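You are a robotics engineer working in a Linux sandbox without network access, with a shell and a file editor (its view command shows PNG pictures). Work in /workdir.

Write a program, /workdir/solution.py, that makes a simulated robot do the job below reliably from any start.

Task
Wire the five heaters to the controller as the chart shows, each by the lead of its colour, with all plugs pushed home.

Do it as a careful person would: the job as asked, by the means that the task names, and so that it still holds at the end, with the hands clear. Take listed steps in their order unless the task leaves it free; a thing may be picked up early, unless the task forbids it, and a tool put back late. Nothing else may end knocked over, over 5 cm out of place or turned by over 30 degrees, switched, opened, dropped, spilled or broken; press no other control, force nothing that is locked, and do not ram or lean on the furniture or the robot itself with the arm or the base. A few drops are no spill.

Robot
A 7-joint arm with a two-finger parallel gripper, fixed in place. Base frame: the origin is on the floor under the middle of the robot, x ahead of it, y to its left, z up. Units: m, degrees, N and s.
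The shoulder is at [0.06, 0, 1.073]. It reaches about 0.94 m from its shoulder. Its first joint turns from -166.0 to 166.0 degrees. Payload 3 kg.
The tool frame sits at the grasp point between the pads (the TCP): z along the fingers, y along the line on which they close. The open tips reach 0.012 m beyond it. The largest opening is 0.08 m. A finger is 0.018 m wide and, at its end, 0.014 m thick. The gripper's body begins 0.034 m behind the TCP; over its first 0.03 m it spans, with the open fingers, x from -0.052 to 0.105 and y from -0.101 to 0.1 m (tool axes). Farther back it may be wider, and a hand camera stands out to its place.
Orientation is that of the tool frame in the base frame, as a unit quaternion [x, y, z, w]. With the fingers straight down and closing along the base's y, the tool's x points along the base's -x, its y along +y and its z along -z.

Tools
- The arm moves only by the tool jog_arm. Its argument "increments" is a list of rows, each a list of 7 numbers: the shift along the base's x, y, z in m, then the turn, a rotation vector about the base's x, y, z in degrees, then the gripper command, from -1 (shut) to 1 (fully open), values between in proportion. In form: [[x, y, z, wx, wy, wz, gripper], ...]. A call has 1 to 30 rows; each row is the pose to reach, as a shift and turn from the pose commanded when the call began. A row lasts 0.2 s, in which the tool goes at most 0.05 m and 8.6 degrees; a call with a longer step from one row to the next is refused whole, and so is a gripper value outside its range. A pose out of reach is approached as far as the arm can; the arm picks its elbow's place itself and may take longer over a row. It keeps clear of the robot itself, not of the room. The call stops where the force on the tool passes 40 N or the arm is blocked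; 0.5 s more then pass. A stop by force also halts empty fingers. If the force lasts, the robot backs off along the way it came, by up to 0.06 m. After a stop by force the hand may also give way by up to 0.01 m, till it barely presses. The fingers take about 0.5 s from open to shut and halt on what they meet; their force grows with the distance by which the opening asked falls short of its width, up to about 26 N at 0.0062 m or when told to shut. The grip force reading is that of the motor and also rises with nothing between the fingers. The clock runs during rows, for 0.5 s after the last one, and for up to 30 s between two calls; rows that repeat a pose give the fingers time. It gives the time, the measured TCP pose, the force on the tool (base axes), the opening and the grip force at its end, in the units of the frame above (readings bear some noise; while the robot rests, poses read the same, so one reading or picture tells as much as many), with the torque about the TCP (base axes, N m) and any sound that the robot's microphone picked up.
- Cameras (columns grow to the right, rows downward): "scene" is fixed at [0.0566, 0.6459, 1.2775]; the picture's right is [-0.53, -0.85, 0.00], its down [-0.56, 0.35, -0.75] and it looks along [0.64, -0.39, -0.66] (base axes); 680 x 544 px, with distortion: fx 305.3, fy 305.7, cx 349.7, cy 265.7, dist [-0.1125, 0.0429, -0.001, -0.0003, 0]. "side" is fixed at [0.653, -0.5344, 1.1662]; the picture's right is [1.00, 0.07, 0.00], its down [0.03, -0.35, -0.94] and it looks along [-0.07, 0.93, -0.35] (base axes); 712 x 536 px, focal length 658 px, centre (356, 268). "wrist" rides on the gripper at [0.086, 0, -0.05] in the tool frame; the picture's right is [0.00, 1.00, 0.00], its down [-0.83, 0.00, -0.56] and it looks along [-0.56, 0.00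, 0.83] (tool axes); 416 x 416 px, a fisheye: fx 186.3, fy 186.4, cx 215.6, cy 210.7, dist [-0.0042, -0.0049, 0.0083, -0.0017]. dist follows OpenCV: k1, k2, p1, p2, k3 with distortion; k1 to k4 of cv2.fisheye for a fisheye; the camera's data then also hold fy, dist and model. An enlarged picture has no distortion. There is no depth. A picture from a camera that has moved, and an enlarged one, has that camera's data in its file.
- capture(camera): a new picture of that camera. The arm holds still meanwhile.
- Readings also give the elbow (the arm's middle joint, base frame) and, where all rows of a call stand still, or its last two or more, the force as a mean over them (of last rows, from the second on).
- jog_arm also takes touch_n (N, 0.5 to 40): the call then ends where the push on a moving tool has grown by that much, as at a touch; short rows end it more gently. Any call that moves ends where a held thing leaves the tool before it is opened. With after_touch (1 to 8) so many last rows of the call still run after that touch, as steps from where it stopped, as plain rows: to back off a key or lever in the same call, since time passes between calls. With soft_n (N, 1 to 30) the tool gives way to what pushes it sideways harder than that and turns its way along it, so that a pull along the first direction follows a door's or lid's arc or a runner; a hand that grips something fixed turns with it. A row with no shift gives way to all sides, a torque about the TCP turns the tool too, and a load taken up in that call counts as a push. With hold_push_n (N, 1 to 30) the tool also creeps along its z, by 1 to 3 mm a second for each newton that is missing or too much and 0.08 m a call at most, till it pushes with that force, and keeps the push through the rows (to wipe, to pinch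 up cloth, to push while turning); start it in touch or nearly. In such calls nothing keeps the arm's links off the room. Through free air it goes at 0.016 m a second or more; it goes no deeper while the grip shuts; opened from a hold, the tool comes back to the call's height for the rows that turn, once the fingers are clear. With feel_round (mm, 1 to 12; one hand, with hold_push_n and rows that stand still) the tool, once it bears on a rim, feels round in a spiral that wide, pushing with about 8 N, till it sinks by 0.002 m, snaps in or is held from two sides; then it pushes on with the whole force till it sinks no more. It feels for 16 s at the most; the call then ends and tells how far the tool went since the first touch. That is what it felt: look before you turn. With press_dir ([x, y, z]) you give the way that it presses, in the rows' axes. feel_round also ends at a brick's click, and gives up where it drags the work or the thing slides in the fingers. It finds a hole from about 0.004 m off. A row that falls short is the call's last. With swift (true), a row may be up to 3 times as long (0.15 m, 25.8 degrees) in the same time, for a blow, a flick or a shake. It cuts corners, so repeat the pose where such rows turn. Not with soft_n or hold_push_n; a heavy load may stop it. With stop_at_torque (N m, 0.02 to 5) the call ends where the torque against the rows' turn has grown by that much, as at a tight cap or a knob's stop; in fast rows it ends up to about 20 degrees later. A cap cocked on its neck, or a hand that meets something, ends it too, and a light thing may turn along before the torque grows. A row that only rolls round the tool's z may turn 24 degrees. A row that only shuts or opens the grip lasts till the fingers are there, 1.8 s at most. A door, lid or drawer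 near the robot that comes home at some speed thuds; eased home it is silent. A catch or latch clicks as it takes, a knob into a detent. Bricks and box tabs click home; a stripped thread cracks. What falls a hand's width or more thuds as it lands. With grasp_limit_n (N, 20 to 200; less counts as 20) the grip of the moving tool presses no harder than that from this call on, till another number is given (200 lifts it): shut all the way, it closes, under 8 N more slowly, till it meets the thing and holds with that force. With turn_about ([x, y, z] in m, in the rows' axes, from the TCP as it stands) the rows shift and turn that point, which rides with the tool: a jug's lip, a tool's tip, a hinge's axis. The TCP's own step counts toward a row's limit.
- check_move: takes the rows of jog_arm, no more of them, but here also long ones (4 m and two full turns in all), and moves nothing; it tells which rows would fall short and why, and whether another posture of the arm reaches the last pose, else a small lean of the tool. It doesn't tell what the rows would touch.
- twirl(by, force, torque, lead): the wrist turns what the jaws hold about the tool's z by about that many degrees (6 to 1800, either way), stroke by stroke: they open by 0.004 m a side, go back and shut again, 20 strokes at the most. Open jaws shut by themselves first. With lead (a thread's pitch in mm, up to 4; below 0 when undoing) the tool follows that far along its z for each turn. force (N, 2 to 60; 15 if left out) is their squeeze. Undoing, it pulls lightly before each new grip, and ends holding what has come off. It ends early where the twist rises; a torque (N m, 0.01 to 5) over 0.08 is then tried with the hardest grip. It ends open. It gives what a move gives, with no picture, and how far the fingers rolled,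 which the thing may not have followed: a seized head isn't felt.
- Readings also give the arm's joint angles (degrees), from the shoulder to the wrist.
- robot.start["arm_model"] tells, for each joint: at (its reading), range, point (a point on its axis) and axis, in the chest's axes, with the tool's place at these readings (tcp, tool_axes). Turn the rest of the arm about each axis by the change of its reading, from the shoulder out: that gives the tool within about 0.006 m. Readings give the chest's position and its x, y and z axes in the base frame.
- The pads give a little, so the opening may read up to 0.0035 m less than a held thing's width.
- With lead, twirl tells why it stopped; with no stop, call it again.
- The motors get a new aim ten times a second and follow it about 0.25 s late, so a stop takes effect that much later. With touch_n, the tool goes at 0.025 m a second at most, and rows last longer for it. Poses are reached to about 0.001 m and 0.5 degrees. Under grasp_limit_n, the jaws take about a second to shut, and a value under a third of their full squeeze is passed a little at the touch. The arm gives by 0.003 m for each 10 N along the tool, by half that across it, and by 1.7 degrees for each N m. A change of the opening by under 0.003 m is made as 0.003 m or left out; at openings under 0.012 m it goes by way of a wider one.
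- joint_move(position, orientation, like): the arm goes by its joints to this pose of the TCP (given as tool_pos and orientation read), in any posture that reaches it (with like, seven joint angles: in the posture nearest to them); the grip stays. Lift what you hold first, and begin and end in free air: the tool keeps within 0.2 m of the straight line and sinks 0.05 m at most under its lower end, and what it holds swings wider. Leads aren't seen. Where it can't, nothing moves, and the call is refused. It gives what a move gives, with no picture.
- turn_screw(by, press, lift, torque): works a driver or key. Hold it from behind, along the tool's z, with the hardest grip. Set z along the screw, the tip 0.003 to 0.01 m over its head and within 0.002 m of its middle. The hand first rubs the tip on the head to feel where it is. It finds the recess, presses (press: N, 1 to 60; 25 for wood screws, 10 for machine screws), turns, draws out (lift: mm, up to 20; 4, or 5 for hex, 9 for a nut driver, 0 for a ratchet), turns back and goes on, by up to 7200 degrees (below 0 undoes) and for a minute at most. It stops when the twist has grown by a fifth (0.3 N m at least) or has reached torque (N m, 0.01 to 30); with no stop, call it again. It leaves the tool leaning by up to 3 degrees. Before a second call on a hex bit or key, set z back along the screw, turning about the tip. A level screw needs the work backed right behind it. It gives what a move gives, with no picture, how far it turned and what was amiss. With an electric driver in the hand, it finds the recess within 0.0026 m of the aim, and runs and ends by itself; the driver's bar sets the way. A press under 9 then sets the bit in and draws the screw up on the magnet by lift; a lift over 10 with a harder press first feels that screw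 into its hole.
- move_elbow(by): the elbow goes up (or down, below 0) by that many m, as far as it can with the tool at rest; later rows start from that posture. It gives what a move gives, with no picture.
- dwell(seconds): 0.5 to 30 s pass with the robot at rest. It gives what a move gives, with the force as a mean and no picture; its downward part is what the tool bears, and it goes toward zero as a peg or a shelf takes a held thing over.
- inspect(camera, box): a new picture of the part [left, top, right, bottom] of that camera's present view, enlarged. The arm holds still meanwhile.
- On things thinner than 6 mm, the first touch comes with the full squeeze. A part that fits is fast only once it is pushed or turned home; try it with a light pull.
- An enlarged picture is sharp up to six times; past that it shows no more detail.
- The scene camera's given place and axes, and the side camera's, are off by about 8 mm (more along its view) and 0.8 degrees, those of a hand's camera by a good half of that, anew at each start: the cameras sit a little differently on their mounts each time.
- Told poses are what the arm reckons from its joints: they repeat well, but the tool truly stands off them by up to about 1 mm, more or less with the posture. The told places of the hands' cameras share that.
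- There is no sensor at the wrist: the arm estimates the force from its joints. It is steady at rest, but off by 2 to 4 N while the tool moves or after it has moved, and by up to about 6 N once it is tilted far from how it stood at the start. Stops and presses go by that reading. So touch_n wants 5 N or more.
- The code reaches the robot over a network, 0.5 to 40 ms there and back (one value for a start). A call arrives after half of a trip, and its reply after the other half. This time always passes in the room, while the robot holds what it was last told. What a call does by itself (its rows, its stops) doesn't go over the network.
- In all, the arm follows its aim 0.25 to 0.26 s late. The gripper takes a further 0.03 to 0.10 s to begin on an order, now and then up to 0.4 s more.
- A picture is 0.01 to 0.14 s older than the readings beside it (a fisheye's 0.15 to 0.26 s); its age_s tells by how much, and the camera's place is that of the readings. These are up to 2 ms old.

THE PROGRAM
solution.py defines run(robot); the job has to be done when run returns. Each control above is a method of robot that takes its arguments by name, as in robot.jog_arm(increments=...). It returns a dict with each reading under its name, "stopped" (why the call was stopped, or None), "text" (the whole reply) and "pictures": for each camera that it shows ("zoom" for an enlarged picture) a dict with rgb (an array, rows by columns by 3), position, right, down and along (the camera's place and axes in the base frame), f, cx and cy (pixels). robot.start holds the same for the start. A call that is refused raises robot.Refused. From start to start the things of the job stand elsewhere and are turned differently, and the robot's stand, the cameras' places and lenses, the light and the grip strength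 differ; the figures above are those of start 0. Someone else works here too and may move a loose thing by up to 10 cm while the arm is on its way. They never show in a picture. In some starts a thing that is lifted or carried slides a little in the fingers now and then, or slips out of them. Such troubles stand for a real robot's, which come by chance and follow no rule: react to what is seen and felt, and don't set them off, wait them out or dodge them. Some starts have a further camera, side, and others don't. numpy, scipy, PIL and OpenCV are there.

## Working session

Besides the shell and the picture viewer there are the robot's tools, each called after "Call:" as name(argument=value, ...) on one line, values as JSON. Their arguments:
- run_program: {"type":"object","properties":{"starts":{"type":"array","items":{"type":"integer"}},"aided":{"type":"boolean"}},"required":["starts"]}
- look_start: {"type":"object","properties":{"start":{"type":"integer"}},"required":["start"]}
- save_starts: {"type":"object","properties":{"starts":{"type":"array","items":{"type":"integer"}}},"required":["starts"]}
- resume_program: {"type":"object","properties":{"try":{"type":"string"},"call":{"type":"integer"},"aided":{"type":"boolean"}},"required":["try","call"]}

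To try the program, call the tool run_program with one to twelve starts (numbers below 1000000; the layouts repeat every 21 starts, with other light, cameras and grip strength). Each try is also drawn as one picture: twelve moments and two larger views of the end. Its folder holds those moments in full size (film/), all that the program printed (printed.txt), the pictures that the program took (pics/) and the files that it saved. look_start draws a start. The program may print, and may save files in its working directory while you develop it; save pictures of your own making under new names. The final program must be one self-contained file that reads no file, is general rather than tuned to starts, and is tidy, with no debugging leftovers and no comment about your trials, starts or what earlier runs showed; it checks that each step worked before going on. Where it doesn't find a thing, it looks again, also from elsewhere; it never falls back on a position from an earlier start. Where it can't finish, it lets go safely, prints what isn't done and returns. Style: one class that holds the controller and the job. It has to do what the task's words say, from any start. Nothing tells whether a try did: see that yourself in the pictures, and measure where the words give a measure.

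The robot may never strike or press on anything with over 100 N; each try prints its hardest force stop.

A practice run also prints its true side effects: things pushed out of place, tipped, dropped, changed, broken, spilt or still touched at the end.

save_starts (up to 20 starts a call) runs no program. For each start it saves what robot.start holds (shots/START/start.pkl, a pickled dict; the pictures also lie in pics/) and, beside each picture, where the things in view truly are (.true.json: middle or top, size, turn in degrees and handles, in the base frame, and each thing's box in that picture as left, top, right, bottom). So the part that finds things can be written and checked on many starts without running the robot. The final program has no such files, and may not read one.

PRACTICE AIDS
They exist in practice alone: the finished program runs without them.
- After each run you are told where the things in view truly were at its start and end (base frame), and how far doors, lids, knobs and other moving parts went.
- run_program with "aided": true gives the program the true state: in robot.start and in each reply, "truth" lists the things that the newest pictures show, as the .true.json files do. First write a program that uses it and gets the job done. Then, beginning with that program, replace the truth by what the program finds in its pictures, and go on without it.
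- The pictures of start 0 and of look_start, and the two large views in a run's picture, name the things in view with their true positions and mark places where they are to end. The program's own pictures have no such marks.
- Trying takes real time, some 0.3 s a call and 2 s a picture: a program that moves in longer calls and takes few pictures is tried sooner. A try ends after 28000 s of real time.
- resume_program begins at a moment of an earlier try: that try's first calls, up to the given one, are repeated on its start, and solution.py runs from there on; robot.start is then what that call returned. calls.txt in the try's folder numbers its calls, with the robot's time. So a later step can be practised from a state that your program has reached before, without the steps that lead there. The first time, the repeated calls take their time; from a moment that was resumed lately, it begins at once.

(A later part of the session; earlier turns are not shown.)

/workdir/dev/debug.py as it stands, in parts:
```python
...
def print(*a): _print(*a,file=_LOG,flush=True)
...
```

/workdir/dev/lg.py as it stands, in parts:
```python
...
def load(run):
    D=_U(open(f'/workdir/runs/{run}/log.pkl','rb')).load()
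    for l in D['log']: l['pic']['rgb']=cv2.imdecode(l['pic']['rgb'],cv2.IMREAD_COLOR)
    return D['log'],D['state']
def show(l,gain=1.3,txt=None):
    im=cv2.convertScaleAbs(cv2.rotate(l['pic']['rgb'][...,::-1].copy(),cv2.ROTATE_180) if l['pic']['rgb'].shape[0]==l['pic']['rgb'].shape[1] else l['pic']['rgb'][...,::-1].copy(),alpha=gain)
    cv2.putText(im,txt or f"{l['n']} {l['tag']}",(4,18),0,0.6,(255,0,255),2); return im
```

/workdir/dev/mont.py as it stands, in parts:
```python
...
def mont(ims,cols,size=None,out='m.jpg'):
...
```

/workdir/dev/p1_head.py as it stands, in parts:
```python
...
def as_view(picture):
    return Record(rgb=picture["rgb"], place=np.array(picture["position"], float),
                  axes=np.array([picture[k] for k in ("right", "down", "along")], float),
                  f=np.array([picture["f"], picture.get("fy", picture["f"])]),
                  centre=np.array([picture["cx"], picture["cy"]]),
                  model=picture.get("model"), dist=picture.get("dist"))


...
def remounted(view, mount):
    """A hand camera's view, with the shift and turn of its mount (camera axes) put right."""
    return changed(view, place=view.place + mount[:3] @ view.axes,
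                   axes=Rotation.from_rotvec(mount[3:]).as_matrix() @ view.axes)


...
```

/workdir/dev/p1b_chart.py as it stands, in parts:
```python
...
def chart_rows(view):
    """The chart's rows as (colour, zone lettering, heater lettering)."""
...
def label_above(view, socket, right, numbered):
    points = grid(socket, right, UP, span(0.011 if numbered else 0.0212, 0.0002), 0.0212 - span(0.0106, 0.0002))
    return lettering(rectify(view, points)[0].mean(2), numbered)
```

```bash
cd /workdir; sed -n 300,600p dev/p2_arm.py
```

```text
        """Grips on the barrel's two faces, which need no room beside the plug."""
        frame, grips = frame_about(plug.axis), []
        over = self.clutter(plug.centre + combinations(span(0.034, 0.002), (-0.003, 0.003), [0]) @ frame, plug.colour)
        for way, lean, aside in itertools.product((1, -1), (5, 22, 27, 31), (0, -0.005, 0.005)):
            heading = way * frame[1]
            slope = Rotation.align_vectors(plug.axis, level(plug.axis))[0].as_matrix()
            axes = slope @ hand_axes(heading, lean)
            cost = 0.5 + 0.02 * lean + 100 * abs(aside) + abs(angle_between(self.inward, heading)) / 90 + 4 * over
            grips.append(self.rated(Record(kind="lengthwise", axes=axes, gap=BARREL_L + 0.01, width=BARREL_L,
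                                           tcp=plug.centre + axes @ [aside, 0, -FINGER_REACH - SLEEVE_R + 0.0015],
                                           early=0.004, cost=cost), plug.end))
        return grips

    def cable_grips(self, plug):
        """Grips on the cable where it lies flat, the nearer to the plug the better."""
        grips = []
        for spot, way in self.cable_of(plug.colour):
            for heading, lean in itertools.product((way, -way), (0, 15)):
                axes = hand_axes(heading, lean)
                low = FINGER_REACH * np.cos(np.radians(lean)) + 0.009 * np.sin(np.radians(lean))
                near = spot + combinations(span(0.009, 0.003), span(0.021, 0.003), [0]) @ frame_about(way)
                cost = (2.5 + 15 * np.linalg.norm(spot - plug.centre) + 20 * self.clutter(near, plug.colour)
                        + 0.02 * lean + abs(angle_between(self.inward, heading)) / 180)
                grips.append(self.rated(Record(kind="cable", tcp=spot + (low - BARREL_R - 0.001) * UP, axes=axes,
                                               gap=0.02, width=2 * CABLE_R, early=0.003, cost=cost), None))
        return grips

    def cable_of(self, colour):
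        raised = [self.sockets[end] for end in self.seated if end[0] == colour]
        return [(spot, way) for spot, way in find_cable(self.scene.points, self.scene.maps[colour])
                if all(np.linalg.norm(spot - socket) > 0.13 for socket in raised)
                and self.on_bench(spot)[1] > self.edges.front + 0.015]

    def best_of(self, grips):
        """The cheapest grip that the arm can reach, or None."""
        usable = sorted((grip for grip in grips if np.isfinite(grip.cost)), key=lambda grip: grip.cost)
        return next((grip for grip in usable[:40] if self.reaches(grip.tcp, grip.axes)), None)

    def other_end(self, end):
        """Where the lead's other plug is, if that is known."""
        other = (end[0], 1 - end[1])
        if other in self.seated:
            return self.home_of(other).centre
        return next((plug.centre for plug in self.scene.plugs if plug.end == other), None)

    def resting_place(self, plug):
        """A clear place near a plug from which it can be taken by its barrel."""
        start, mate = self.on_bench(plug.centre), self.other_end(plug.end)
        towards = angle_between(plug.axis, self.inward)
        reach = np.linalg.norm(self.rows[..., :2], axis=-1).max() - 0.04
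        body = combinations(np.arange(-0.04, 0.05, 0.005), span(0.01, 0.005), [-BARREL_R])
        places = []
        for right, inward, turn in combinations(start[0] + span(0.18, 0.02),
                                                np.arange(-0.115, self.edges.front + 0.05, -0.012), (0, 20, 60)):
            centre = self.place(right, inward, BARREL_R)
            distance = np.linalg.norm(centre - plug.centre)
            if (distance < 0.03 or turn > abs(towards) or np.linalg.norm(centre[:2]) > reach
                    or not self.edges.left + 0.06 < right < self.edges.right - 0.06):
                continue
            there = changed(plug, centre=centre, axis=turned(level(plug.axis), turn * np.sign(towards)))
            under = centre + body @ frame_about(there.axis)
            apart = 0.5 if mate is None else np.linalg.norm(centre - mate)
            cost = (6 * distance + 0.01 * turn + 0.03 * max(abs(towards) - turn - 100, 0)
                    + 20 * max(apart - PLUG_TO_PLUG, 0) + 6 * self.clutter(under, plug.colour)
                    + 5 * (self.plug_overlap(under, plug.end) > 0))
            places.append((cost, there))
        best, best_cost = None, np.inf
        for cost, there in sorted(places, key=lambda place: place[0]):
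            if cost < best_cost:
                cost += min(grip.cost for grip in self.barrel_grips(there))
                if cost < best_cost:
                    best, best_cost = there, cost
        if best is None:
            raise Trouble("there is no clear place on the bench")
        return best

    # ------------------------------------------------------------ handling plugs

    def holds(self, width):
        return width - 0.0035 < self.reading["finger_gap"] < width + 0.001

    def take(self, grip):
        """Come down on a grip, shut the fingers and lift."""
        self.set_gap(grip.gap, now=False)
        self.move(grip.tcp + 0.022 * UP, grip.axes, step=0.015)
        self.move(grip.tcp, grip.axes, step=0.003, touch_n=6)
        if self.tcp[2] > grip.tcp[2] + grip.early:
            raise Trouble("something is under the fingers")
        self.set_gap(0)
        self.held = changed(grip, tcp=self.tcp, axes=self.axes)
        if not self.holds(grip.width):
            self.let_go()
            raise Trouble("the fingers did not take hold")
        self.rise()
        self.check_hold()

    def check_hold(self):
        if not self.holds(self.held.width):
            raise Trouble("the lead slipped in the fingers")

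    def let_go(self):
        self.set_gap(self.held.gap)
        self.held = None

    def lay_down(self, place, axes):
        """Carry what is held to that pose of the TCP and leave it there."""
        self.rise()
        self.move(np.append(place[:2], self.tcp[2]), axes, step=0.025)
        if self.reading["finger_gap"] > 0.001:
            self.move(place + 0.025 * UP, axes, step=0.015)
            self.move(place, axes, step=0.003, touch_n=6)
        self.let_go()
        self.rise()

    def shift_plug(self, plug, seen=True):
        """Move a plug to a clear place, by its barrel or else by its cable."""
        grips = self.cable_grips(plug)
        if seen and self.setbacks[plug.end] % 4 < 3:
            grips += self.lengthwise_grips(plug)
        grip = self.best_of(grips)
        if grip is None:
            raise Trouble(f"there is no grip on the {plug.colour} lead")
        if grip.kind == "lengthwise":
            self.look_closely(plug, grip)
            grip = self.best_of(self.lengthwise_grips(plug))
            if grip is None:
                raise Trouble(f"there is no grip on the {plug.colour} plug")
        else:
            self.move(grip.tcp + 0.075 * UP, grip.axes)
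        there = self.resting_place(plug)
        self.note("shift", plug, grip, there)
        self.take(grip)
        turn = Rotation.from_rotvec(angle_between(plug.axis, there.axis) * UP, degrees=True).as_matrix()
        self.lay_down(there.centre + turn @ (self.held.tcp - plug.centre), turn @ self.held.axes)

    def measure_held(self, plug, socket):
        """The held plug's middle and axis in the tool frame, seen against the bench top."""
        middle = self.on_bench(self.rows.mean((0, 1)))[0]
        above = self.place(0.75 * self.on_bench(socket)[0] + 0.25 * middle, -0.155, CARRY_HEIGHT)
        self.move(above, hand_axes(self.inward, -5), within=0.05, step=0.025, rest=2)
        self.check_hold()
        carried = self.axes @ self.held.axes.T
        centre, axis = self.tcp + carried @ (plug.centre - self.held.tcp), carried @ plug.axis
        view = self.close_up(centre, 0.02)
        fits = [fit_barrel([view], plug.colour, centre + along * axis, turned(axis, tilt, self.axes[:, 1]),
                           (0.004, 0.001, 0.003, 0.03, 0.15)) for along, tilt in combinations((0, -0.006, 0.006), (0, -12, 12))]
        centre, axis, (support,) = max(fits, key=lambda fit: fit[2][0])
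        self.note("held", plug.colour, [view], centre, axis, [support])
        if support < 0.25 or not sleeve_shows(view, centre, axis):
            raise Trouble(f"the {plug.colour} plug does not sit right in the fingers")
        return (centre - self.tcp) @ self.axes, axis @ self.axes

    def enter(self, plug):
        """Bring the pin into the mouth of its socket; gives its tip in the tool frame, and the socket."""
        socket = self.sockets[plug.end]
        centre, axis = self.measure_held(plug, socket)
        tip = centre + (BARREL_L / 2 + PIN_L) * axis
        axes = hand_axes(self.inward, LEAN)
        axes = Rotation.align_vectors(self.inward, axes @ axis)[0].as_matrix() @ axes
        lean = np.degrees(np.arcsin(axes[:, 2] @ self.inward))
        if not LEAN - 5 < lean < LEAN + 12 or centre @ axis < -0.006:
            raise Trouble(f"the {plug.colour} plug sits askew in the fingers")
        self.move(socket - 0.035 * self.inward - 0.007 * UP - axes @ tip, axes, step=0.02, rest=2)
        view = self.close_up(socket, 0.02)
        pixel = find_socket(view, socket, self.inward, False, 0.004)
        self.note("socket", view, socket, pixel, lean)
        if pixel is not None:
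            socket = on_plane(view, pixel, socket, self.inward)
        self.move(socket - 0.012 * self.inward - axes @ tip, axes, step=0.01)
        self.move(socket - 0.005 * self.inward - axes @ tip, axes, step=0.004)
        self.check_hold()
        self.move(socket + 0.01 * self.inward - axes @ tip, axes, step=0.002, touch_n=6)
        if self.depth(tip, socket) < 0.006:
            self.jog(rest=2, hold_push_n=8, feel_round=4, press_dir=[float(x) for x in self.inward])
        return tip, socket

    def depth(self, tip, socket):
        return (self.tcp + self.axes @ tip - socket) @ self.inward

    def push_home(self, tip, socket):
        """Push a started plug in as far as it goes; tells whether it snapped home."""
        self.heard = ""
        self.jog((PIN_L + 0.012 - self.depth(tip, socket)) * self.inward, step=0.0015, touch_n=24)
        self.note("push", self.depth(tip, socket), self.heard)
        return "snap" in self.heard

    def plug_in(self, plug, grip):
        self.look_closely(plug, grip)
        grip = self.best_of(self.barrel_grips(plug))
        if grip is None:
            raise Trouble(f"there is no grip on the {plug.colour} plug")
        self.note("grip", plug, grip)
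        self.take(grip)
        for _ in range(3):
            tip, socket = self.enter(plug)
            if self.depth(tip, socket) > 0.005 and self.push_home(tip, socket):
                self.seated.add(plug.end)
                self.let_go()
                self.jog(0.045 * UP - 0.03 * self.inward, step=0.015)
                return
            self.jog(-(self.depth(tip, socket) + 0.03) * self.inward, step=0.006)
            self.rise()
        raise Trouble(f"the {plug.colour} plug did not go home")

    def free_hand(self):
        """Lay what is held down in front of the sockets, and lift the hand."""
        if self.held is not None:
            right, inward, _ = self.on_bench(self.tcp)
            heading = -self.axes[:, 0]
            self.lay_down(self.place(right, np.clip(inward, self.edges.front + 0.1, -0.13), 0.017),
                          hand_axes(heading, LEAN if self.held.kind == "barrel" else 0))
        self.rise()

    # ------------------------------------------------------------ the job

    def loose_end(self, end):
        """A stand-in for a plug that is out of sight: the far end of what shows of its cable."""
        cable = self.cable_of(end[0])
        if not cable:
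            raise Trouble(f"the {end[0]} lead is not in sight")
        mate = self.other_end(end)
        mate = self.sockets[end[0], 1 - end[1]] if mate is None else mate
        spot, way = max(cable, key=lambda c: np.linalg.norm(c[0] - mate))
        way = way * np.sign(way @ (spot - mate))
        return Record(colour=end[0], end=end, centre=spot + 0.06 * way, axis=way)

    def choose(self):
        """What to do next, as (end, action): clear the foot of the sockets first, then the easiest plug."""
        middle = self.on_bench(self.rows.mean((0, 1)))[0]
        options = []
        for end in self.sockets.keys() - self.seated:
            plug = next((plug for plug in self.scene.plugs if plug.end == end), None)
            delay = 2.5 * self.setbacks[end]
            if plug is None:
                options.append((8 + delay, end, lambda end=end: self.shift_plug(self.loose_end(end), seen=False)))
                continue
            right, inward, _ = self.on_bench(plug.centre)
            delay += 2 * abs(right - middle) - 2 * inward
            grips = self.barrel_grips(plug)
            grip = None if self.setbacks[end] % 4 >= 2 else self.best_of(grips)
            if grip is not None:
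                options.append((grip.cost + delay, end, partial(self.plug_in, plug, grip)))
            else:
                walled = all(grip.walled for grip in grips)
                options.append(((-2 if walled else 5) + delay, end, partial(self.shift_plug, plug)))
        return min(options, key=lambda option: option[:2])[1:]

    def check_row(self, side):
        """Look at a row of plugs; one that is not home counts as loose again."""
        self.rise()
        self.set_gap(0.08, now=False)
        self.aim(self.rows[side, 2] - 0.02 * self.inward, self.inward, -5, 0.23)
        for end in [end for end in self.seated if end[1] == side]:
            home = self.home_of(end)
            view = self.close_up(home.centre, 0.03)
            centre, axis, (support,) = fit_barrel([view], end[0], home.centre, home.axis, (0.004, 0.0005, 0.0005, 0.01, 0.01))
            self.note("home", end[0], [view], centre, axis, [support], (centre - home.centre) @ self.inward)
            if support < 0.25 or (home.centre - centre) @ self.inward > 0.003:
                self.seated.remove(end)

    def wire(self):
        for _ in range(50):
            if len(self.seated) == len(self.sockets):
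                self.check_row(1)
                self.check_row(0)
                if len(self.seated) == len(self.sockets):
                    return
            self.look_over_bench()
            end, action = self.choose()
            try:
                action()
                if end not in self.seated:
                    self.setbacks[end] = 0
            except Trouble as trouble:
                print(f"Trying again: {trouble}.")
                self.setbacks[end] += 1
                self.free_hand()
        raise Trouble("too many attempts failed")

    def run(self):
        self.survey()
        self.wire()
```

```bash
cd /workdir; cat dev/debug.py dev/fitshow.py dev/lg.py dev/c1.py dev/geo.py dev/mont.py; cat runs/013_start5/log.txt | tail -40; ls runs/013_start5
```

```text
import pickle, time, traceback
np.set_printoptions(precision=4, suppress=True, linewidth=200)
_print=print
_LOG=open('log.txt','w')
def print(*a): _print(*a,file=_LOG,flush=True)
class Spy:
    def __init__(s, robot):
        s.r=robot; s.start=robot.start; s.Refused=robot.Refused; s.n=0; s.log=[]; s.last=robot.start; s.tag=''; s.truth=None; s.verbose=True
    def __getattr__(s, name):
        def call(**kw):
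            r=getattr(s.r,name)(**kw); s.n+=1
            if r.get('truth'): s.truth=r['truth']
            if 'tool_pos' in r: s.last=r
            for c,p in r.get('pictures',{}).items():
                p=dict(p); p['rgb']=cv2.imencode('.png',p['rgb'])[1]
                s.log.append(dict(n=s.n,tag=s.tag,pic=p,truth=r.get('truth'),box=kw.get('box'),**{k:s.last[k] for k in ('tool_pos','orientation','finger_gap','joint angles','clock')}))
            if name=='jog_arm' and s.verbose:
                o={k:v for k,v in kw.items() if k not in('increments','press_dir')}
                j=s.job; b=(lambda p:j.on_bench(p)) if j.origin is not None else (lambda p:p)
                d=b(np.array(kw['increments'][-1][:3]))-b(np.zeros(3)); F=b(np.array(r['contact_force']))-b(np.zeros(3))
                print(f"   #{s.n} t{r['clock']} d{(d*1000).round(1).tolist()} w{np.round(kw['increments'][-1][3:6]).astype(int).tolist()} {o or ''} p{(b(np.array(r['tool_pos']))*1000).round(1).tolist()} F{F.round().astype(int).tolist()} g{r['finger_gap']} q{np.round(r['joint angles']).astype(int).tolist()}", [l[:150] for l in r['text'].split('\n')[12:] if not l.startswith(('chest','joints allow','truth','elbow'))] or '')
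            return r
        return call
class Dev(Wiring):
    def __init__(s,spy):
        super().__init__(spy); spy.job=s; s.notes=[]; s.tiles=[]; s.maps=[]; s.events=[]; s.states={}
    def pl(s,p): return f"{p.colour}{getattr(p,'end',(0,''))[1]} {(s.on_bench(p.centre)*1000).round().astype(int).tolist()} {angle_between(s.inward,p.axis):.0f}"
    def tile(s,im,txt):
        cv2.putText(im,txt,(2,12),0,0.42,(255,0,255),1); s.tiles.append(im)
    def note(s,kind,*a):
        n=s.robot.n
        if kind in('close','held','home'):
            col,views,c,ax,sup=a[:5]
            extra=f"tool {((c-s.tcp)@s.axes*1000).round(1)} pitch {np.degrees(np.arctan2(-(ax@s.axes)[0],(ax@s.axes)[2])):.1f} yaw {np.degrees((ax@s.axes)[1]):.1f}" if kind=='held' else f"at {(s.on_bench(c)*1000).round(1)} yaw {angle_between(s.inward,ax):.1f} pitch {np.degrees(ax[2]):.1f}"
            print(kind,n,col,extra,'sup',np.round(sup,2),'sleeve',sleeve_shows(views[0],c,ax),*[round(x*1000,1) for x in a[5:]])
            s.tile(draw_fit(views[0],col,c,ax,1.6,200),f"{n} {kind} {sup[0]:.2f}")
            s.notes.append((kind,n,col,c,ax,sup))
        elif kind=='socket':
            view,so,px,lean=a
            print(kind,n,None if px is None else ((s.on_bench(on_plane(view,px,so,s.inward))-s.on_bench(so))*1000).round(1),'lean',round(lean,1))
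            im=cv2.convertScaleAbs(view.rgb[...,::-1].copy(),alpha=1.4)
            if px is not None: cv2.circle(im,tuple(np.round(px).astype(int)),4,(255,0,255),-1)
            s.tile(cv2.rotate(cv2.resize(im,(200,200),interpolation=cv2.INTER_AREA),cv2.ROTATE_180),f"{n} socket")
        elif kind=='shift':
            print(kind,n,s.pl(a[0]),a[1].kind,round(a[1].cost,2),'->',s.pl(a[2])); s.events.append(f"{n}:shift-{a[1].kind[:3]}-{a[0].colour}{a[0].end[1]}")
        elif kind=='grip': print(kind,n,s.pl(a[0]),'gap',a[1].gap,'cost',round(a[1].cost,2),'up',round((a[1].tcp-a[0].centre)[2]*1000,1))
        elif kind=='push': print(kind,n,round(a[0]*1000,1),a[1])
        else: print(kind,n,*a)
    def look_over_bench(s):
        s.states[s.robot.n]=pickle.dumps({k:(vars(v) if k=='edges' and v else v) for k,v in vars(s).items() if k in('mount','origin','right','inward','rows','ground','edges','sockets','seated','setbacks')})
        print('=== look from call',s.robot.n,'seated',len(s.seated)); v=s.robot.verbose
        super().look_over_bench()
        sc=s.scene; print('plugs',' | '.join(s.pl(p) for p in sc.plugs))
        st=np.array(sorted(sc.views)); near=np.abs(s.on_bench(sc.points[0])[:,:1]-st).argmin(1)
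        im=np.concatenate([rectify(sc.views[x],sc.points[:,near==k])[0] for k,x in enumerate(st)],1)
        im=cv2.convertScaleAbs(im[...,::-1],alpha=190/s.ground.max())
        xy=lambda P:tuple(((s.on_bench(P)-s.on_bench(sc.points[0,0]))[:2]*1000).astype(int))
        for p in sc.plugs: cv2.line(im,xy(p.centre+.02*p.axis),xy(p.centre+.06*p.axis),(255,0,255),1)
        im=im[::-1].copy(); cv2.putText(im,str(s.robot.n),(4,24),0,0.9,(255,0,255),2); s.maps.append(im)
    def free_hand(s):
        s.events.append(f"{s.robot.n}:{sys.exc_info()[1]}"[:60]); super().free_hand()
import sys
def sheet(ims,cols,name,k=1):
    if not ims: return
    H,W=ims[0].shape[:2]; o=np.zeros((-(-len(ims)//cols)*H,cols*W,3),np.uint8)
    for i,m in enumerate(ims): o[i//cols*H:i//cols*H+H,i%cols*W:i%cols*W+W]=m
    cv2.imwrite(name,cv2.resize(o,None,fx=k,fy=k,interpolation=cv2.INTER_AREA),[cv2.IMWRITE_JPEG_QUALITY,88])
def run(robot):
    spy=Spy(robot); t=time.time()
    if 'STATE' in globals():
        r=robot.dwell(seconds=0.5); r['pictures']=robot.capture(camera='wrist')['pictures']; spy.start=spy.last=r
    job=Dev(spy)
    try:
        if 'STATE' in globals():
            vars(job).update(pickle.loads(STATE)); job.edges=job.edges and Record(**job.edges); job.grip=r['finger_gap']/.04-1; job.survey=lambda:None
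        job.run()
    except Exception: _print(traceback.format_exc()[-700:])
    _print('real',round(time.time()-t),'cpu',round(time.process_time()),'seated',len(job.seated),job.events)
    sheet(job.tiles,8,'tiles.jpg'); sheet(job.maps,2,'maps.jpg',0.75)
    pickle.dump(dict(log=spy.log,states=job.states,notes=job.notes,state={k:v for k,v in vars(job).items() if k in('mount','origin','right','inward','rows','ground','sockets')}),open('log.pkl','wb'))
def draw_fit(view,colour,c,a,pad=1.3,size=300):
    _,sp,nm=outline(view,c,a); m=sp.mean(0); h=max(np.ptp(sp,axis=0))*pad*.62+6; k=size/(2*h)
    M=np.array([[k,0,size/2-k*m[0]],[0,k,size/2-k*m[1]]])
    im=cv2.warpAffine(cv2.convertScaleAbs(view.rgb[...,::-1].copy(),alpha=1.4),M,(size,size),flags=cv2.INTER_CUBIC)
    for p in sp: cv2.circle(im,tuple(((p*k+M[:,2])*16).astype(int)),12,(255,0,255),-1,cv2.LINE_AA,4)
    for x in (BARREL_L/2+PIN_L,):
        p=project(view,c+x*a); cv2.circle(im,tuple(((p*k+M[:,2])*16).astype(int)),40,(0,255,255),1,cv2.LINE_AA,4)
    return cv2.rotate(im,cv2.ROTATE_180)
import pickle,cv2,numpy as np,glob
from dev.mont import mont
np.set_printoptions(precision=4, suppress=True, linewidth=200)
class _U(pickle.Unpickler):
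    def find_class(s,m,n):
        try: return super().find_class(m,n)
        except Exception: return type(n,(),{})
def load(run):
    D=_U(open(f'/workdir/runs/{run}/log.pkl','rb')).load()
    for l in D['log']: l['pic']['rgb']=cv2.imdecode(l['pic']['rgb'],cv2.IMREAD_COLOR)
    return D['log'],D['state']
def show(l,gain=1.3,txt=None):
    im=cv2.convertScaleAbs(cv2.rotate(l['pic']['rgb'][...,::-1].copy(),cv2.ROTATE_180) if l['pic']['rgb'].shape[0]==l['pic']['rgb'].shape[1] else l['pic']['rgb'][...,::-1].copy(),alpha=gain)
    cv2.putText(im,txt or f"{l['n']} {l['tag']}",(4,18),0,0.6,(255,0,255),2); return im
import sys; sys.path.insert(0,'/workdir')
exec(open('/workdir/dev/p1_head.py').read()); exec(open('/workdir/dev/p1b_chart.py').read())
from dev.lg import *
ims=[]
def colour_shares(p):
    print(p.round(2).tolist()); return np.eye(5)
_l=lettering
def lettering(g,last=False):
    im=np.clip(g,0,255).astype(np.uint8)
    try: r=_l(g,last); im2=cv2.resize((r.reshape(24,-1)/np.abs(r).max()*120+128).astype(np.uint8),None,fx=1.5,fy=1.5)
    except Trouble: r=None; im2=np.zeros((36,36),np.uint8)
    o=np.zeros((100,150),np.uint8); im=cv2.resize(im,None,fx=.5,fy=.5); o[:im.shape[0],:im.shape[1]]=im; o[64:,:im2.shape[1]]=im2
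    ims.append(o); return r
for r in [0,4,8,14,16,18]:
    log,st=load(f'005_start{r}'); S=st['S']
    ch=[l for l in log if l['tag']=='chart'][0]
    rows=chart_rows(as_view(ch['pic']))
    pics=[l for l in log if l['tag']==''][-8:]
    fr=[remounted(as_view(pics[k]['pic']),st['mount']) for k in (0,4)]
    right=level(S[1,4]-S[0,0])
    for k in (0,1):
        lab=[label_above(fr[k],s,right,k==0) for s in S[k]]
        Lk=np.array([x[1+k] for x in rows])@np.array(lab).T
        srt=np.sort(Lk,1)
        print(r,Lk.argmax(1),srt[:,-1].round(2),(srt[:,-1]-srt[:,-2]).round(2))
mont(ims[:120],10,None,'m.jpg')
import numpy as np, cv2, pickle
from scipy.spatial.transform import Rotation as Rot
np.set_printoptions(precision=4, suppress=True, linewidth=200)
def axes(p): return np.array([p['right'],p['down'],p['along']],float)
def project(p,X):
    X=np.asarray(X,float); c=(X-p['position'])@axes(p).T
    x,y,z=c[...,0],c[...,1],c[...,2]
    m=p.get('model'); fy=p.get('fy',p['f'])
    if m=='fisheye':
        r=np.hypot(x,y)+1e-12; t=np.arctan2(r,z); k=p['dist']; t2=t*t
        s=t*(1+t2*(k[0]+t2*(k[1]+t2*(k[2]+t2*k[3]))))/r; a,b=x*s,y*s
    else:
        a,b=x/z,y/z
        if m:
            k=p['dist']; r2=a*a+b*b; s=1+r2*(k[0]+r2*(k[1]+r2*k[4]))
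            a,b=a*s+2*k[2]*a*b+k[3]*(r2+2*a*a), b*s+k[2]*(r2+2*b*b)+2*k[3]*a*b
    return np.stack([p['f']*a+p['cx'],fy*b+p['cy']],-1)
def ray(p,uv):
    uv=np.asarray(uv,float)
    d=np.stack([(uv[...,0]-p['cx'])/p['f'],(uv[...,1]-p['cy'])/p.get('fy',p['f']),np.ones(uv.shape[:-1])],-1)
    return d@axes(p)
def hit(p,uv,o,n):
    d=ray(p,uv); t=((np.asarray(o)-p['position'])@n)/(d@n); return p['position']+d*t[...,None]
import json
def plugs(i):
    th={}
    for c in ['scene','side','wrist']:
        try: T=json.load(open(f'/workdir/shots/{i}/pics/000_{c}.true.json'))['things']
        except FileNotFoundError: continue
        for t in T:
            if 'plug' in t['name']: th[(t['name'],tuple(t['centre']))]=t
    return list(th.values())
def ortho(p,o,ex,ey,w,h,res):
    X,Y=np.meshgrid((np.arange(int(w/res))+.5)*res-w/2,(np.arange(int(h/res))+.5)*res-h/2)
    uv=project(p,o+X[...,None]*ex+Y[...,None]*ey).astype(np.float32)
    return cv2.remap(p['rgb'],uv[...,0],uv[...,1],cv2.INTER_CUBIC)
u0=np.array([1,-1,0])/2**.5; v0=np.array([1,1,0])/2**.5; up=np.array([0,0,1.])
import sys,cv2,numpy as np
def mont(ims,cols,size=None,out='m.jpg'):
    ims=[cv2.imread(i) if isinstance(i,str) else i for i in ims]
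    if size: ims=[cv2.resize(i,None,fx=size/max(i.shape[:2]),fy=size/max(i.shape[:2]),interpolation=cv2.INTER_AREA if size<max(i.shape[:2]) else cv2.INTER_CUBIC) for i in ims]
    H=max(i.shape[0] for i in ims);W=max(i.shape[1] for i in ims)
    rows=(len(ims)+cols-1)//cols
    o=np.zeros((rows*H,cols*W,3),np.uint8)
    for k,i in enumerate(ims):
        if i.ndim==2: i=np.dstack([i]*3)
        o[k//cols*H:k//cols*H+i.shape[0],k%cols*W:k%cols*W+i.shape[1]]=i
    cv2.imwrite(out,o,[cv2.IMWRITE_JPEG_QUALITY,90] if out.endswith('jpg') else [])
if __name__=='__main__':
    mont(sys.argv[3:],int(sys.argv[1]),int(sys.argv[2]) or None,'/workdir/m.jpg')
   #1 t3.2 d[-17.3, 262.4, -113.3] w[9, -21, 46]  p[431.7, 304.0, 946.1] F[0, 1, 2] g0.08 q[33, -5, 9, 154, 17, 10, -22] 
   #4 t5.7 d[102.3, -96.1, -0.2] w[0, 0, 0]  p[533.7, 207.5, 945.7] F[0, 0, 2] g0.08 q[28, 1, -2, 145, 30, 16, -49] 
   #7 t8.8 d[-115.8, 205.6, -81.8] w[2, -2, -1]  p[417.9, 413.3, 863.8] F[1, 0, -1] g0.08 q[60, 18, -6, 142, 26, -6, -17] 
   #9 t11.0 d[-33.5, 48.6, -7.8] w[2, -4, -38]  p[384.7, 462.1, 856.1] F[1, 0, 0] g0.08 q[123, 44, -57, 133, 43, 11, 29] 
   #11 t13.2 d[-7.4, 16.9, 21.1] w[-7, 13, 38]  p[377.5, 479.1, 877.2] F[-1, 2, 2] g0.08 q[99, 24, -39, 131, 33, 18, -11] 
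   #13 t15.0 d[91.6, -13.4, 17.6] w[-18, 18, 0]  p[468.9, 465.3, 895.2] F[-2, 0, 0] g0.08 q[84, 37, -40, 101, 26, 62, -14] 
   #15 t16.8 d[15.8, -91.0, -18.0] w[18, -18, 0]  p[484.5, 374.2, 877.1] F[0, 1, 2] g0.08 q[82, 22, -38, 132, 40, 19, -34] 
   #17 t19.0 d[-11.8, 54.6, 10.0] w[-9, 4, 38]  p[473.3, 429.3, 887.0] F[0, 0, 0] g0.08 q[78, 25, -33, 120, 28, 38, -57] 
   #19 t21.8 d[182.2, -246.6, -32.2] w[18, -9, -37]  p[655.3, 181.9, 854.2] F[1, 0, 0] g0.08 q[44, 30, -26, 119, 70, 23, -85] 
   #21 t24.1 d[-33.4, 49.4, -7.2] w[2, -4, -38]  p[621.4, 231.7, 847.8] F[0, 0, 0] g0.08 q[63, 35, -31, 123, 75, 2, -42] 
   #23 t26.3 d[-6.6, 16.7, 20.4] w[-7, 13, 38]  p[615.1, 248.3, 867.7] F[0, 1, -1] g0.08 q[60, 29, -35, 121, 48, 28, -58] 
   #25 t28.1 d[91.5, -13.0, 18.0] w[-18, 17, 0]  p[706.3, 235.1, 885.8] F[-1, 1, 0] g0.08 q[52, 50, -42, 83, 28, 68, -40] 
   #27 t29.9 d[16.1, -91.2, -17.6] w[18, -17, 0]  p[722.6, 144.4, 868.2] F[-1, 2, 1] g0.08 q[43, 39, -34, 104, 49, 38, -67] 
   #29 t32.2 d[-12.4, 54.0, 9.9] w[-9, 4, 38]  p[710.4, 198.0, 878.1] F[0, 0, -1] g0.08 q[44, 40, -32, 97, 33, 50, -87] 
   #31 t34.8 d[-26.0, -49.8, -23.2] w[20, -10, -38]  p[330.8, -85.4, 125.5] F[-1, 1, 1] g0.08 q[40, 29, -22, 120, 72, 21, -88] 
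   #33 t37.7 d[-330.8, 0.6, 5.9] w[0, 0, 0]  p[0.1, -84.5, 131.5] F[1, 1, 0] g0.08 q[70, 22, -11, 134, 73, -4, -58] 
   #35 t40.3 d[165.5, -65.4, 178.8] w[11, -10, 0]  p[165.9, -149.8, 310.0] F[0, 3, 0] g0.08 q[52, -14, -14, 151, 63, 3, -71] 
   #37 t42.0 d[0.0, 0.0, 50.0] w[0, 0, 0]  p[166.2, -150.0, 360.1] F[0, 2, -2] g0.08 q[37, -20, -3, 151, 43, 10, -51] 
   #38 t44.8 d[189.9, 64.7, -234.5] w[-11, 10, 0]  p[355.2, -85.3, 125.7] F[0, 3, 0] g0.08 q[35, 30, -19, 117, 69, 22, -87] 
   #40 t47.7 d[-330.2, 0.5, 5.7] w[0, 0, 0]  p[25.1, -84.7, 131.3] F[0, -1, 0] g0.08 q[64, 21, -7, 134, 75, -4, -63] 
   #42 t50.3 d[165.5, -65.3, 179.0] w[11, -10, 0]  p[191.1, -150.2, 310.3] F[-2, 2, -2] g0.08 q[43, -13, -10, 149, 66, 7, -76] 
   #44 t51.9 d[0.0, 0.0, 50.0] w[0, 0, 0]  p[191.0, -150.2, 360.3] F[-1, 3, -2] g0.08 q[33, -19, -2, 149, 46, 13, -57] 
   #45 t54.4 d[115.1, 65.0, -234.7] w[-11, 10, 0]  p[306.0, -85.2, 125.6] F[-1, 1, 0] g0.08 q[35, 27, -13, 122, 70, 16, -86] 
   #47 t57.4 d[-331.0, 0.4, 5.8] w[0, 0, 0]  p[-25.5, -84.6, 131.7] F[1, 0, 1] g0.08 q[74, 22, -11, 134, 67, -5, -49] 
   #49 t60.0 d[166.1, -65.4, 178.6] w[11, -10, 0]  p[140.6, -149.7, 310.2] F[-1, 1, -1] g0.08 q[45, -14, -4, 152, 64, 2, -68] 
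   #51 t61.7 d[0.0, 0.0, 50.0] w[0, 0, 0]  p[141.9, -150.1, 360.0] F[-2, 0, -1] g0.08 q[31, -21, 6, 152, 45, 10, -49] 
   #52 t64.5 d[189.2, 64.8, -234.4] w[-10, 10, 0]  p[330.4, -85.3, 126.0] F[-1, 1, 2] g0.08 q[29, 28, -10, 120, 66, 16, -85] 
   #54 t67.4 d[-330.4, 0.5, 5.4] w[0, 0, 0]  p[-0.5, -84.5, 131.2] F[-1, 0, 0] g0.08 q[65, 21, -6, 135, 66, -5, -52] 
   #56 t70.0 d[166.1, -65.4, 179.1] w[11, -11, 0]  p[165.8, -150.5, 310.0] F[-1, 2, 2] g0.08 q[40, -13, -3, 150, 68, 5, -74] 
calls.txt
film
film.png
log.pkl
log.txt
pics
printed.txt
solution.py
```

```bash
cd /workdir; cat > dev/c2.py <<'E'
import sys; sys.path.insert(0,'/workdir')
for f in ('p1_head','p1b_chart','p1c_plugs'): exec(open(f'/workdir/dev/{f}.py').read())
from dev.lg import *
ims=[]
_l=lettering
def lettering(g,last=False):
    im=np.clip(g,0,255).astype(np.uint8)
    try: r=_l(g,last); im2=cv2.resize((r.reshape(24,-1)/np.abs(r).max()*120+128).astype(np.uint8),None,fx=1.5,fy=1.5)
    except Trouble: r=None; im2=np.zeros((36,36),np.uint8)
    o=np.zeros((100,150),np.uint8); im=cv2.resize(im,None,fx=.5,fy=.5); o[:im.shape[0],:im.shape[1]]=im; o[64:,:im2.shape[1]]=im2
    ims.append(o); return r
for r in sys.argv[1:]:
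    log,st=load(r)
    print([l['n'] for l in log][:30])
    L=[l for l in log if l['n'] in (32,34,36)]
    rows=chart_rows(as_view(L[2]['pic']))
    print([x[0] for x in rows])
    for k in (0,1):
        v=remounted(as_view(L[1-k]['pic']),st['mount'])
        lab=[label_above(v,s,st['right'],k==0) for s in st['rows'][k]]
        Lk=np.array([x[1+k] for x in rows])@np.array(lab).T
        print(Lk.round(2))
mont(ims[:120],10,None,'m.jpg')
mont([show(l) for l in L],3,500,'m2.jpg')
E
python dev/c2.py 013_start5
```

```text
[2, 3, 5, 6, 8, 10, 12, 14, 16, 18, 20, 22, 24, 26, 28, 30, 32, 34, 36, 39, 41, 43, 46, 48, 50, 53, 55, 57]
['red', 'yellow', 'blue', 'green', 'black']
[[ 0.95  0.23  0.16  0.13 -0.08]
 [ 0.38  0.95  0.52 -0.01 -0.2 ]
 [ 0.29  0.47  0.93  0.33  0.28]
 [-0.04 -0.21  0.12  0.97 -0.21]
 [-0.01 -0.17  0.38  0.02  0.93]]
[[ 0.18  0.17  0.09  0.14  0.02]
 [-0.15 -0.08  0.78  0.09  0.16]
 [ 0.93  0.1  -0.14 -0.17 -0.08]
 [-0.15 -0.14  0.14  0.15  0.89]
 [-0.09  0.05  0.21  0.61  0.24]]
```

View /workdir/m.jpg

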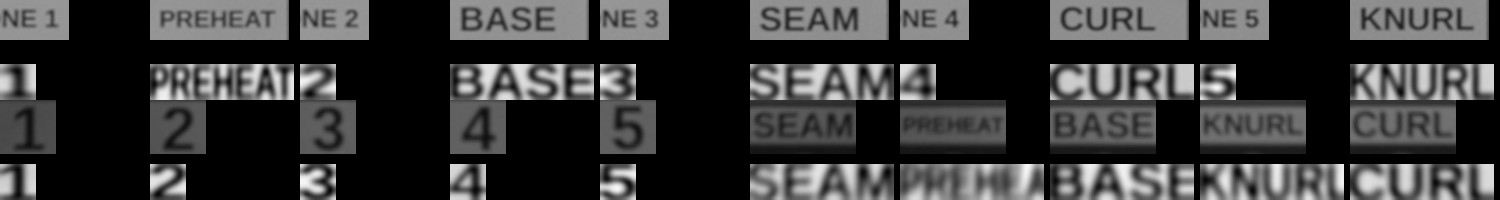

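View /workdir/m2.jpg

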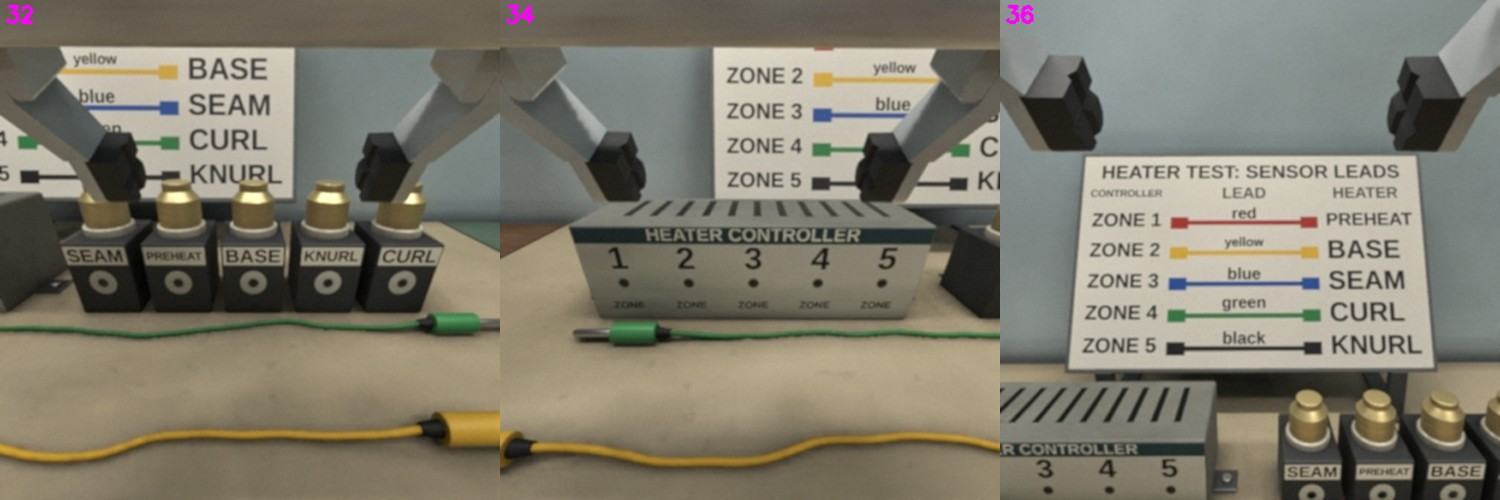

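```bash
cd /workdir; grep -v '^   #' runs/013_start0/log.txt | grep -v '^plugs' | cut -c1-130 | head -150
```

```text
=== look from call 37 seated 0
close 53 yellow at [354.3 -22.3   7.3] yaw -85.1 pitch 1.6 sup [0.98 0.95] sleeve True
shift 54 yellow1 [354, -22, 7] -85 lengthwise 1.67 -> yellow1 [354, -115, 7] -85
=== look from call 63 seated 0
close 80 green at [-62.2 -65.7   6.9] yaw 87.1 pitch -0.6 sup [0.96 0.67] sleeve True
shift 81 green0 [-62, -66, 7] 87 lengthwise 1.1 -> green0 [-22, -127, 7] 87
=== look from call 90 seated 0
close 106 yellow at [ 358.2 -111.9    6.9] yaw -102.1 pitch -0.7 sup [0.97 0.87] sleeve True
shift 107 yellow1 [358, -112, 7] -102 lengthwise 1.21 -> yellow1 [258, -127, 7] -102
=== look from call 117 seated 0
close 135 green at [516.2 -72.    8.5] yaw -93.6 pitch 4.1 sup [0.96 0.83] sleeve True
shift 136 green1 [516, -72, 9] -94 lengthwise 1.18 -> green1 [436, -115, 7] -94
=== look from call 145 seated 0
close 160 green at [ 443.  -113.5    7.7] yaw -129.6 pitch 3.3 sup [0.94 0.93] sleeve True
shift 161 green1 [443, -113, 8] -130 lengthwise 1.65 -> green1 [403, -127, 7] -110
=== look from call 170 seated 0
close 185 yellow at [ 260.2 -128.     6.6] yaw -110.0 pitch -1.6 sup [0.76 0.92] sleeve True
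grip 186 yellow1 [260, -128, 7] -110 gap 0.028 cost 0.12 up 8.6
held 192 yellow tool [-2.  -0.2  9.2] pitch 68.8 yaw -0.7 sup [0.68] sleeve True
socket 194 [-0.   0.  -0.7] lean 21.2
push 198 24.4 
held 202 yellow tool [-1.6 -0.3  9. ] pitch 68.4 yaw -0.3 sup [0.66] sleeve True
socket 204 [-0.1  0.  -0.9] lean 21.6
push 209 32.2 heard: snap
=== look from call 211 seated 1
close 225 blue at [ -54.9 -235.8    7.3] yaw 91.5 pitch -2.8 sup [0.88 0.93] sleeve True
grip 226 blue0 [-55, -236, 7] 92 gap 0.028 cost 0.12 up 8.6
held 232 blue tool [-1.7 -0.2 10.6] pitch 70.0 yaw 0.1 sup [0.77] sleeve True
socket 234 [-0.1 -0.  -0.6] lean 20.0
push 238 25.1 
held 242 blue tool [-1.7 -0.4 10.3] pitch 70.7 yaw 0.0 sup [0.78] sleeve True
socket 244 [-0.1 -0.  -0.6] lean 19.3
push 248 32.5 heard: snap
=== look from call 250 seated 2
close 263 yellow at [-171.7 -125.9    7.3] yaw 90.3 pitch -2.3 sup [0.75 0.91] sleeve True
grip 264 yellow0 [-172, -126, 7] 90 gap 0.028 cost 0.12 up 8.6
held 270 yellow tool [-0.9 -1.2 13.6] pitch 57.8 yaw -2.9 sup [0.59] sleeve True
socket 272 None lean 32.1
push 277 39.1 
held 281 yellow tool [-6.5 -0.5 23.2] pitch 62.9 yaw -0.4 sup [0.37] sleeve False
Trying again: the yellow plug does not sit right in the fingers.
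=== look from call 286 seated 2
close 299 black at [ 488.4 -148.1    7.4] yaw -85.3 pitch -1.7 sup [0.83 0.9 ] sleeve True
grip 300 black1 [488, -148, 7] -85 gap 0.028 cost 0.12 up 8.6
held 306 black tool [-2.  -0.2 10.2] pitch 68.5 yaw -0.0 sup [0.55] sleeve True
socket 308 [-0.2  0.  -1.5] lean 21.5
push 312 33.6 heard: snap
=== look from call 314 seated 3
close 326 red at [ 350.5 -181.4    7.3] yaw -87.4 pitch -1.4 sup [0.88 0.84] sleeve True
grip 327 red1 [351, -181, 7] -87 gap 0.028 cost 0.12 up 8.6
held 333 red tool [-0.9 -0.4  8.8] pitch 68.4 yaw -0.4 sup [0.81] sleeve True
socket 335 [-0.4  0.  -1. ] lean 21.6
push 339 29.1 
held 343 red tool [-1.2  0.   8.8] pitch 68.3 yaw -0.2 sup [0.81] sleeve True
socket 345 [-0.4  0.  -0.8] lean 21.7
push 349 30.2 
held 353 red tool [-0.9  0.2  8.7] pitch 68.2 yaw -0.1 sup [0.81] sleeve True
socket 355 [-0.4  0.  -0.9] lean 21.8
push 359 31.6 heard: snap
=== look from call 361 seated 4
close 372 blue at [ 465.9 -222.1    7.2] yaw -89.3 pitch -1.7 sup [0.84 0.99] sleeve True
grip 373 blue1 [466, -222, 7] -89 gap 0.028 cost 0.12 up 8.6
held 379 blue tool [-2.7 -0.3  9.9] pitch 68.9 yaw -0.4 sup [0.74] sleeve True
socket 381 [-0.4  0.  -1. ] lean 21.1
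push 386 32.1 heard: snap
=== look from call 388 seated 5
close 398 red at [-186.3 -197.2    6.3] yaw 88.2 pitch -1.8 sup [0.89 0.98] sleeve True
grip 399 red0 [-186, -197, 6] 88 gap 0.028 cost 0.12 up 8.6
held 405 red tool [-1.9 -0.2  7.7] pitch 68.7 yaw 0.6 sup [0.71] sleeve True
socket 407 [ 0.   0.  -0.7] lean 21.3
push 411 32.1 heard: snap
=== look from call 413 seated 6
close 423 green at [ 399.7 -139.     6.7] yaw -159.3 pitch 0.5 sup [0.96 0.92] sleeve True
shift 424 green1 [400, -139, 7] -159 lengthwise 2.11 -> green1 [440, -127, 7] -99
=== look from call 433 seated 6
close 443 green at [ 442.9 -129.     6.7] yaw -109.2 pitch -1.3 sup [0.79 0.91] sleeve True
grip 444 green1 [443, -129, 7] -109 gap 0.028 cost 0.12 up 8.6
held 450 green tool [-2.  -0.3  8.7] pitch 69.2 yaw -0.3 sup [0.79] sleeve True
socket 452 [ 0.2  0.  -1. ] lean 20.8
push 456 32.2 heard: snap
=== look from call 458 seated 7
close 468 green at [ -67.3 -140.2    6.3] yaw 112.3 pitch -0.1 sup [0.91 0.88] sleeve True
shift 469 green0 [-67, -140, 6] 112 lengthwise 2.37 -> green0 [-107, -127, 7] 92
Trying again: the arm fell short.
=== look from call 479 seated 7
close 489 green at [ -81.4 -134.5    6.1] yaw -82.7 pitch -0.3 sup [0.67 0.88] sleeve False
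Trying again: the green plug is not where it was seen.
=== look from call 489 seated 7
close 498 yellow at [ -15.5 -139.8    9.5] yaw -97.3 pitch -10.3 sup [0.71 0.65] sleeve True
grip 499 yellow0 [-16, -140, 10] -97 gap 0.028 cost 1.12 up 12.0
held 505 yellow tool [-0.5 -1.  15.7] pitch 57.0 yaw -2.7 sup [0.7] sleeve True
socket 507 None lean 32.9
push 512 37.8 
held 516 yellow tool [-6.7  0.1 27.3] pitch 69.0 yaw 3.1 sup [0.34] sleeve False
Trying again: the yellow plug does not sit right in the fingers.
=== look from call 522 seated 7
close 531 black at [ -83.6 -169.9    6.4] yaw 89.5 pitch -1.3 sup [0.82 0.83] sleeve True
grip 532 black0 [-84, -170, 6] 90 gap 0.022 cost 0.36 up 8.6
held 538 black tool [-2.7 -0.4  9.3] pitch 69.5 yaw 0.0 sup [0.52] sleeve True
socket 540 [-0.   0.  -0.5] lean 20.5
push 545 34.0 heard: snap
=== look from call 547 seated 8
close 556 yellow at [  51.2 -127.3    8.5] yaw -67.4 pitch -5.8 sup [1.   0.98] sleeve True
shift 557 yellow0 [51, -127, 9] -67 lengthwise 1.78 -> yellow0 [-9, -187, 7] -67
=== look from call 566 seated 8
close 575 yellow at [ -40.  -164.4    8.3] yaw -8.3 pitch 5.9 sup [0.76 0.95] sleeve True
grip 576 yellow0 [-40, -164, 8] -8 gap 0.028 cost 0.12 up 8.2
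held 582 yellow tool [ 0.7 -0.8  9.3] pitch 59.6 yaw -2.6 sup [0.55] sleeve True
socket 584 None lean 30.4
push 589 35.6 
held 593 yellow tool [-4.5 -0.1 22. ] pitch 55.1 yaw 0.7 sup [0.29] sleeve False
Trying again: the yellow plug does not sit right in the fingers.
=== look from call 599 seated 8
close 608 yellow at [  20.  -164.1   12. ] yaw -104.9 pitch 7.8 sup [0.8  0.87] sleeve True
grip 609 yellow0 [20, -164, 12] -105 gap 0.028 cost 1.12 up 11.1
held 615 yellow tool [ 1.4 -0.9 14.4] pitch 59.4 yaw -2.8 sup [0.56] sleeve True
socket 617 None lean 30.5
push 622 37.1 
held 626 yellow tool [-6.5  0.5 24.9] pitch 71.9 yaw 3.1 sup [0.37] sleeve False
Trying again: the yellow plug does not sit right in the fingers.
=== look from call 631 seated 8
close 640 yellow at [  42.6 -175.     9.4] yaw -121.0 pitch -8.6 sup [0.89 0.83] sleeve True
shift 641 yellow0 [43, -175, 9] -121 lengthwise 1.56 -> yellow0 [-17, -187, 7] -101
=== look from call 650 seated 8
close 659 yellow at [ -23.5 -177.2    7.5] yaw -78.6 pitch -1.2 sup [0.85 0.82] sleeve True
grip 660 yellow0 [-23, -177, 7] -79 gap 0.028 cost 0.12 up 8.6
held 666 yellow tool [ 0.4 -0.9 11.3] pitch 58.9 yaw -2.7 sup [0.61] sleeve True
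socket 668 None lean 31.0
push 673 36.9 
held 677 yellow tool [-5.7 -0.3 19.6] pitch 65.6 yaw -0.5 sup [0.3] sleeve False
Trying again: the yellow plug does not sit right in the fingers.
=== look from call 682 seated 8
close 691 yellow at [  47.6 -165.     9. ] yaw -105.8 pitch -6.3 sup [0.76 0.81] sleeve True
grip 692 yellow0 [48, -165, 9] -106 gap 0.028 cost 1.12 up 11.8
held 698 yellow tool [-1.  -0.2 13. ] pitch 69.0 yaw 0.6 sup [0.53] sleeve True
socket 700 [-0.6 -0.   0.1] lean 21.0
push 704 34.0 heard: snap
=== look from call 706 seated 9
close 715 green at [ -81.9 -132.     7.5] yaw 95.9 pitch -1.7 sup [0.96 0.84] sleeve True
shift 716 green0 [-82, -132, 7] 96 lengthwise 1.6 -> green0 [-82, -175, 7] 96
=== look from call 725 seated 9
close 734 green at [ -74.9 -172.9    7.3] yaw 100.3 pitch -2.7 sup [0.8  0.91] sleeve True
grip 735 green0 [-75, -173, 7] 100 gap 0.028 cost 0.12 up 8.6
held 741 green tool [-2.2 -0.3  9.1] pitch 70.5 yaw 0.2 sup [0.82] sleeve True
socket 743 [-0.4  0.   0.1] lean 19.5
push 747 32.0 heard: snap
home 751 black at [388.7 -12.6  27.1] yaw -0.2 pitch 0.0 sup [0.62] sleeve True 3.0
home 752 yellow at [330.1 -13.3  27.7] yaw -0.1 pitch -0.2 sup [0.88] sleeve True 2.4
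home 753 blue at [213.1 -13.4  28.1] yaw 0.5 pitch -0.0 sup [0.88] sleeve True 2.2
home 754 green at [446.8 -13.6  28.1] yaw -0.6 pitch 0.2 sup [0.8] sleeve True 1.9
```

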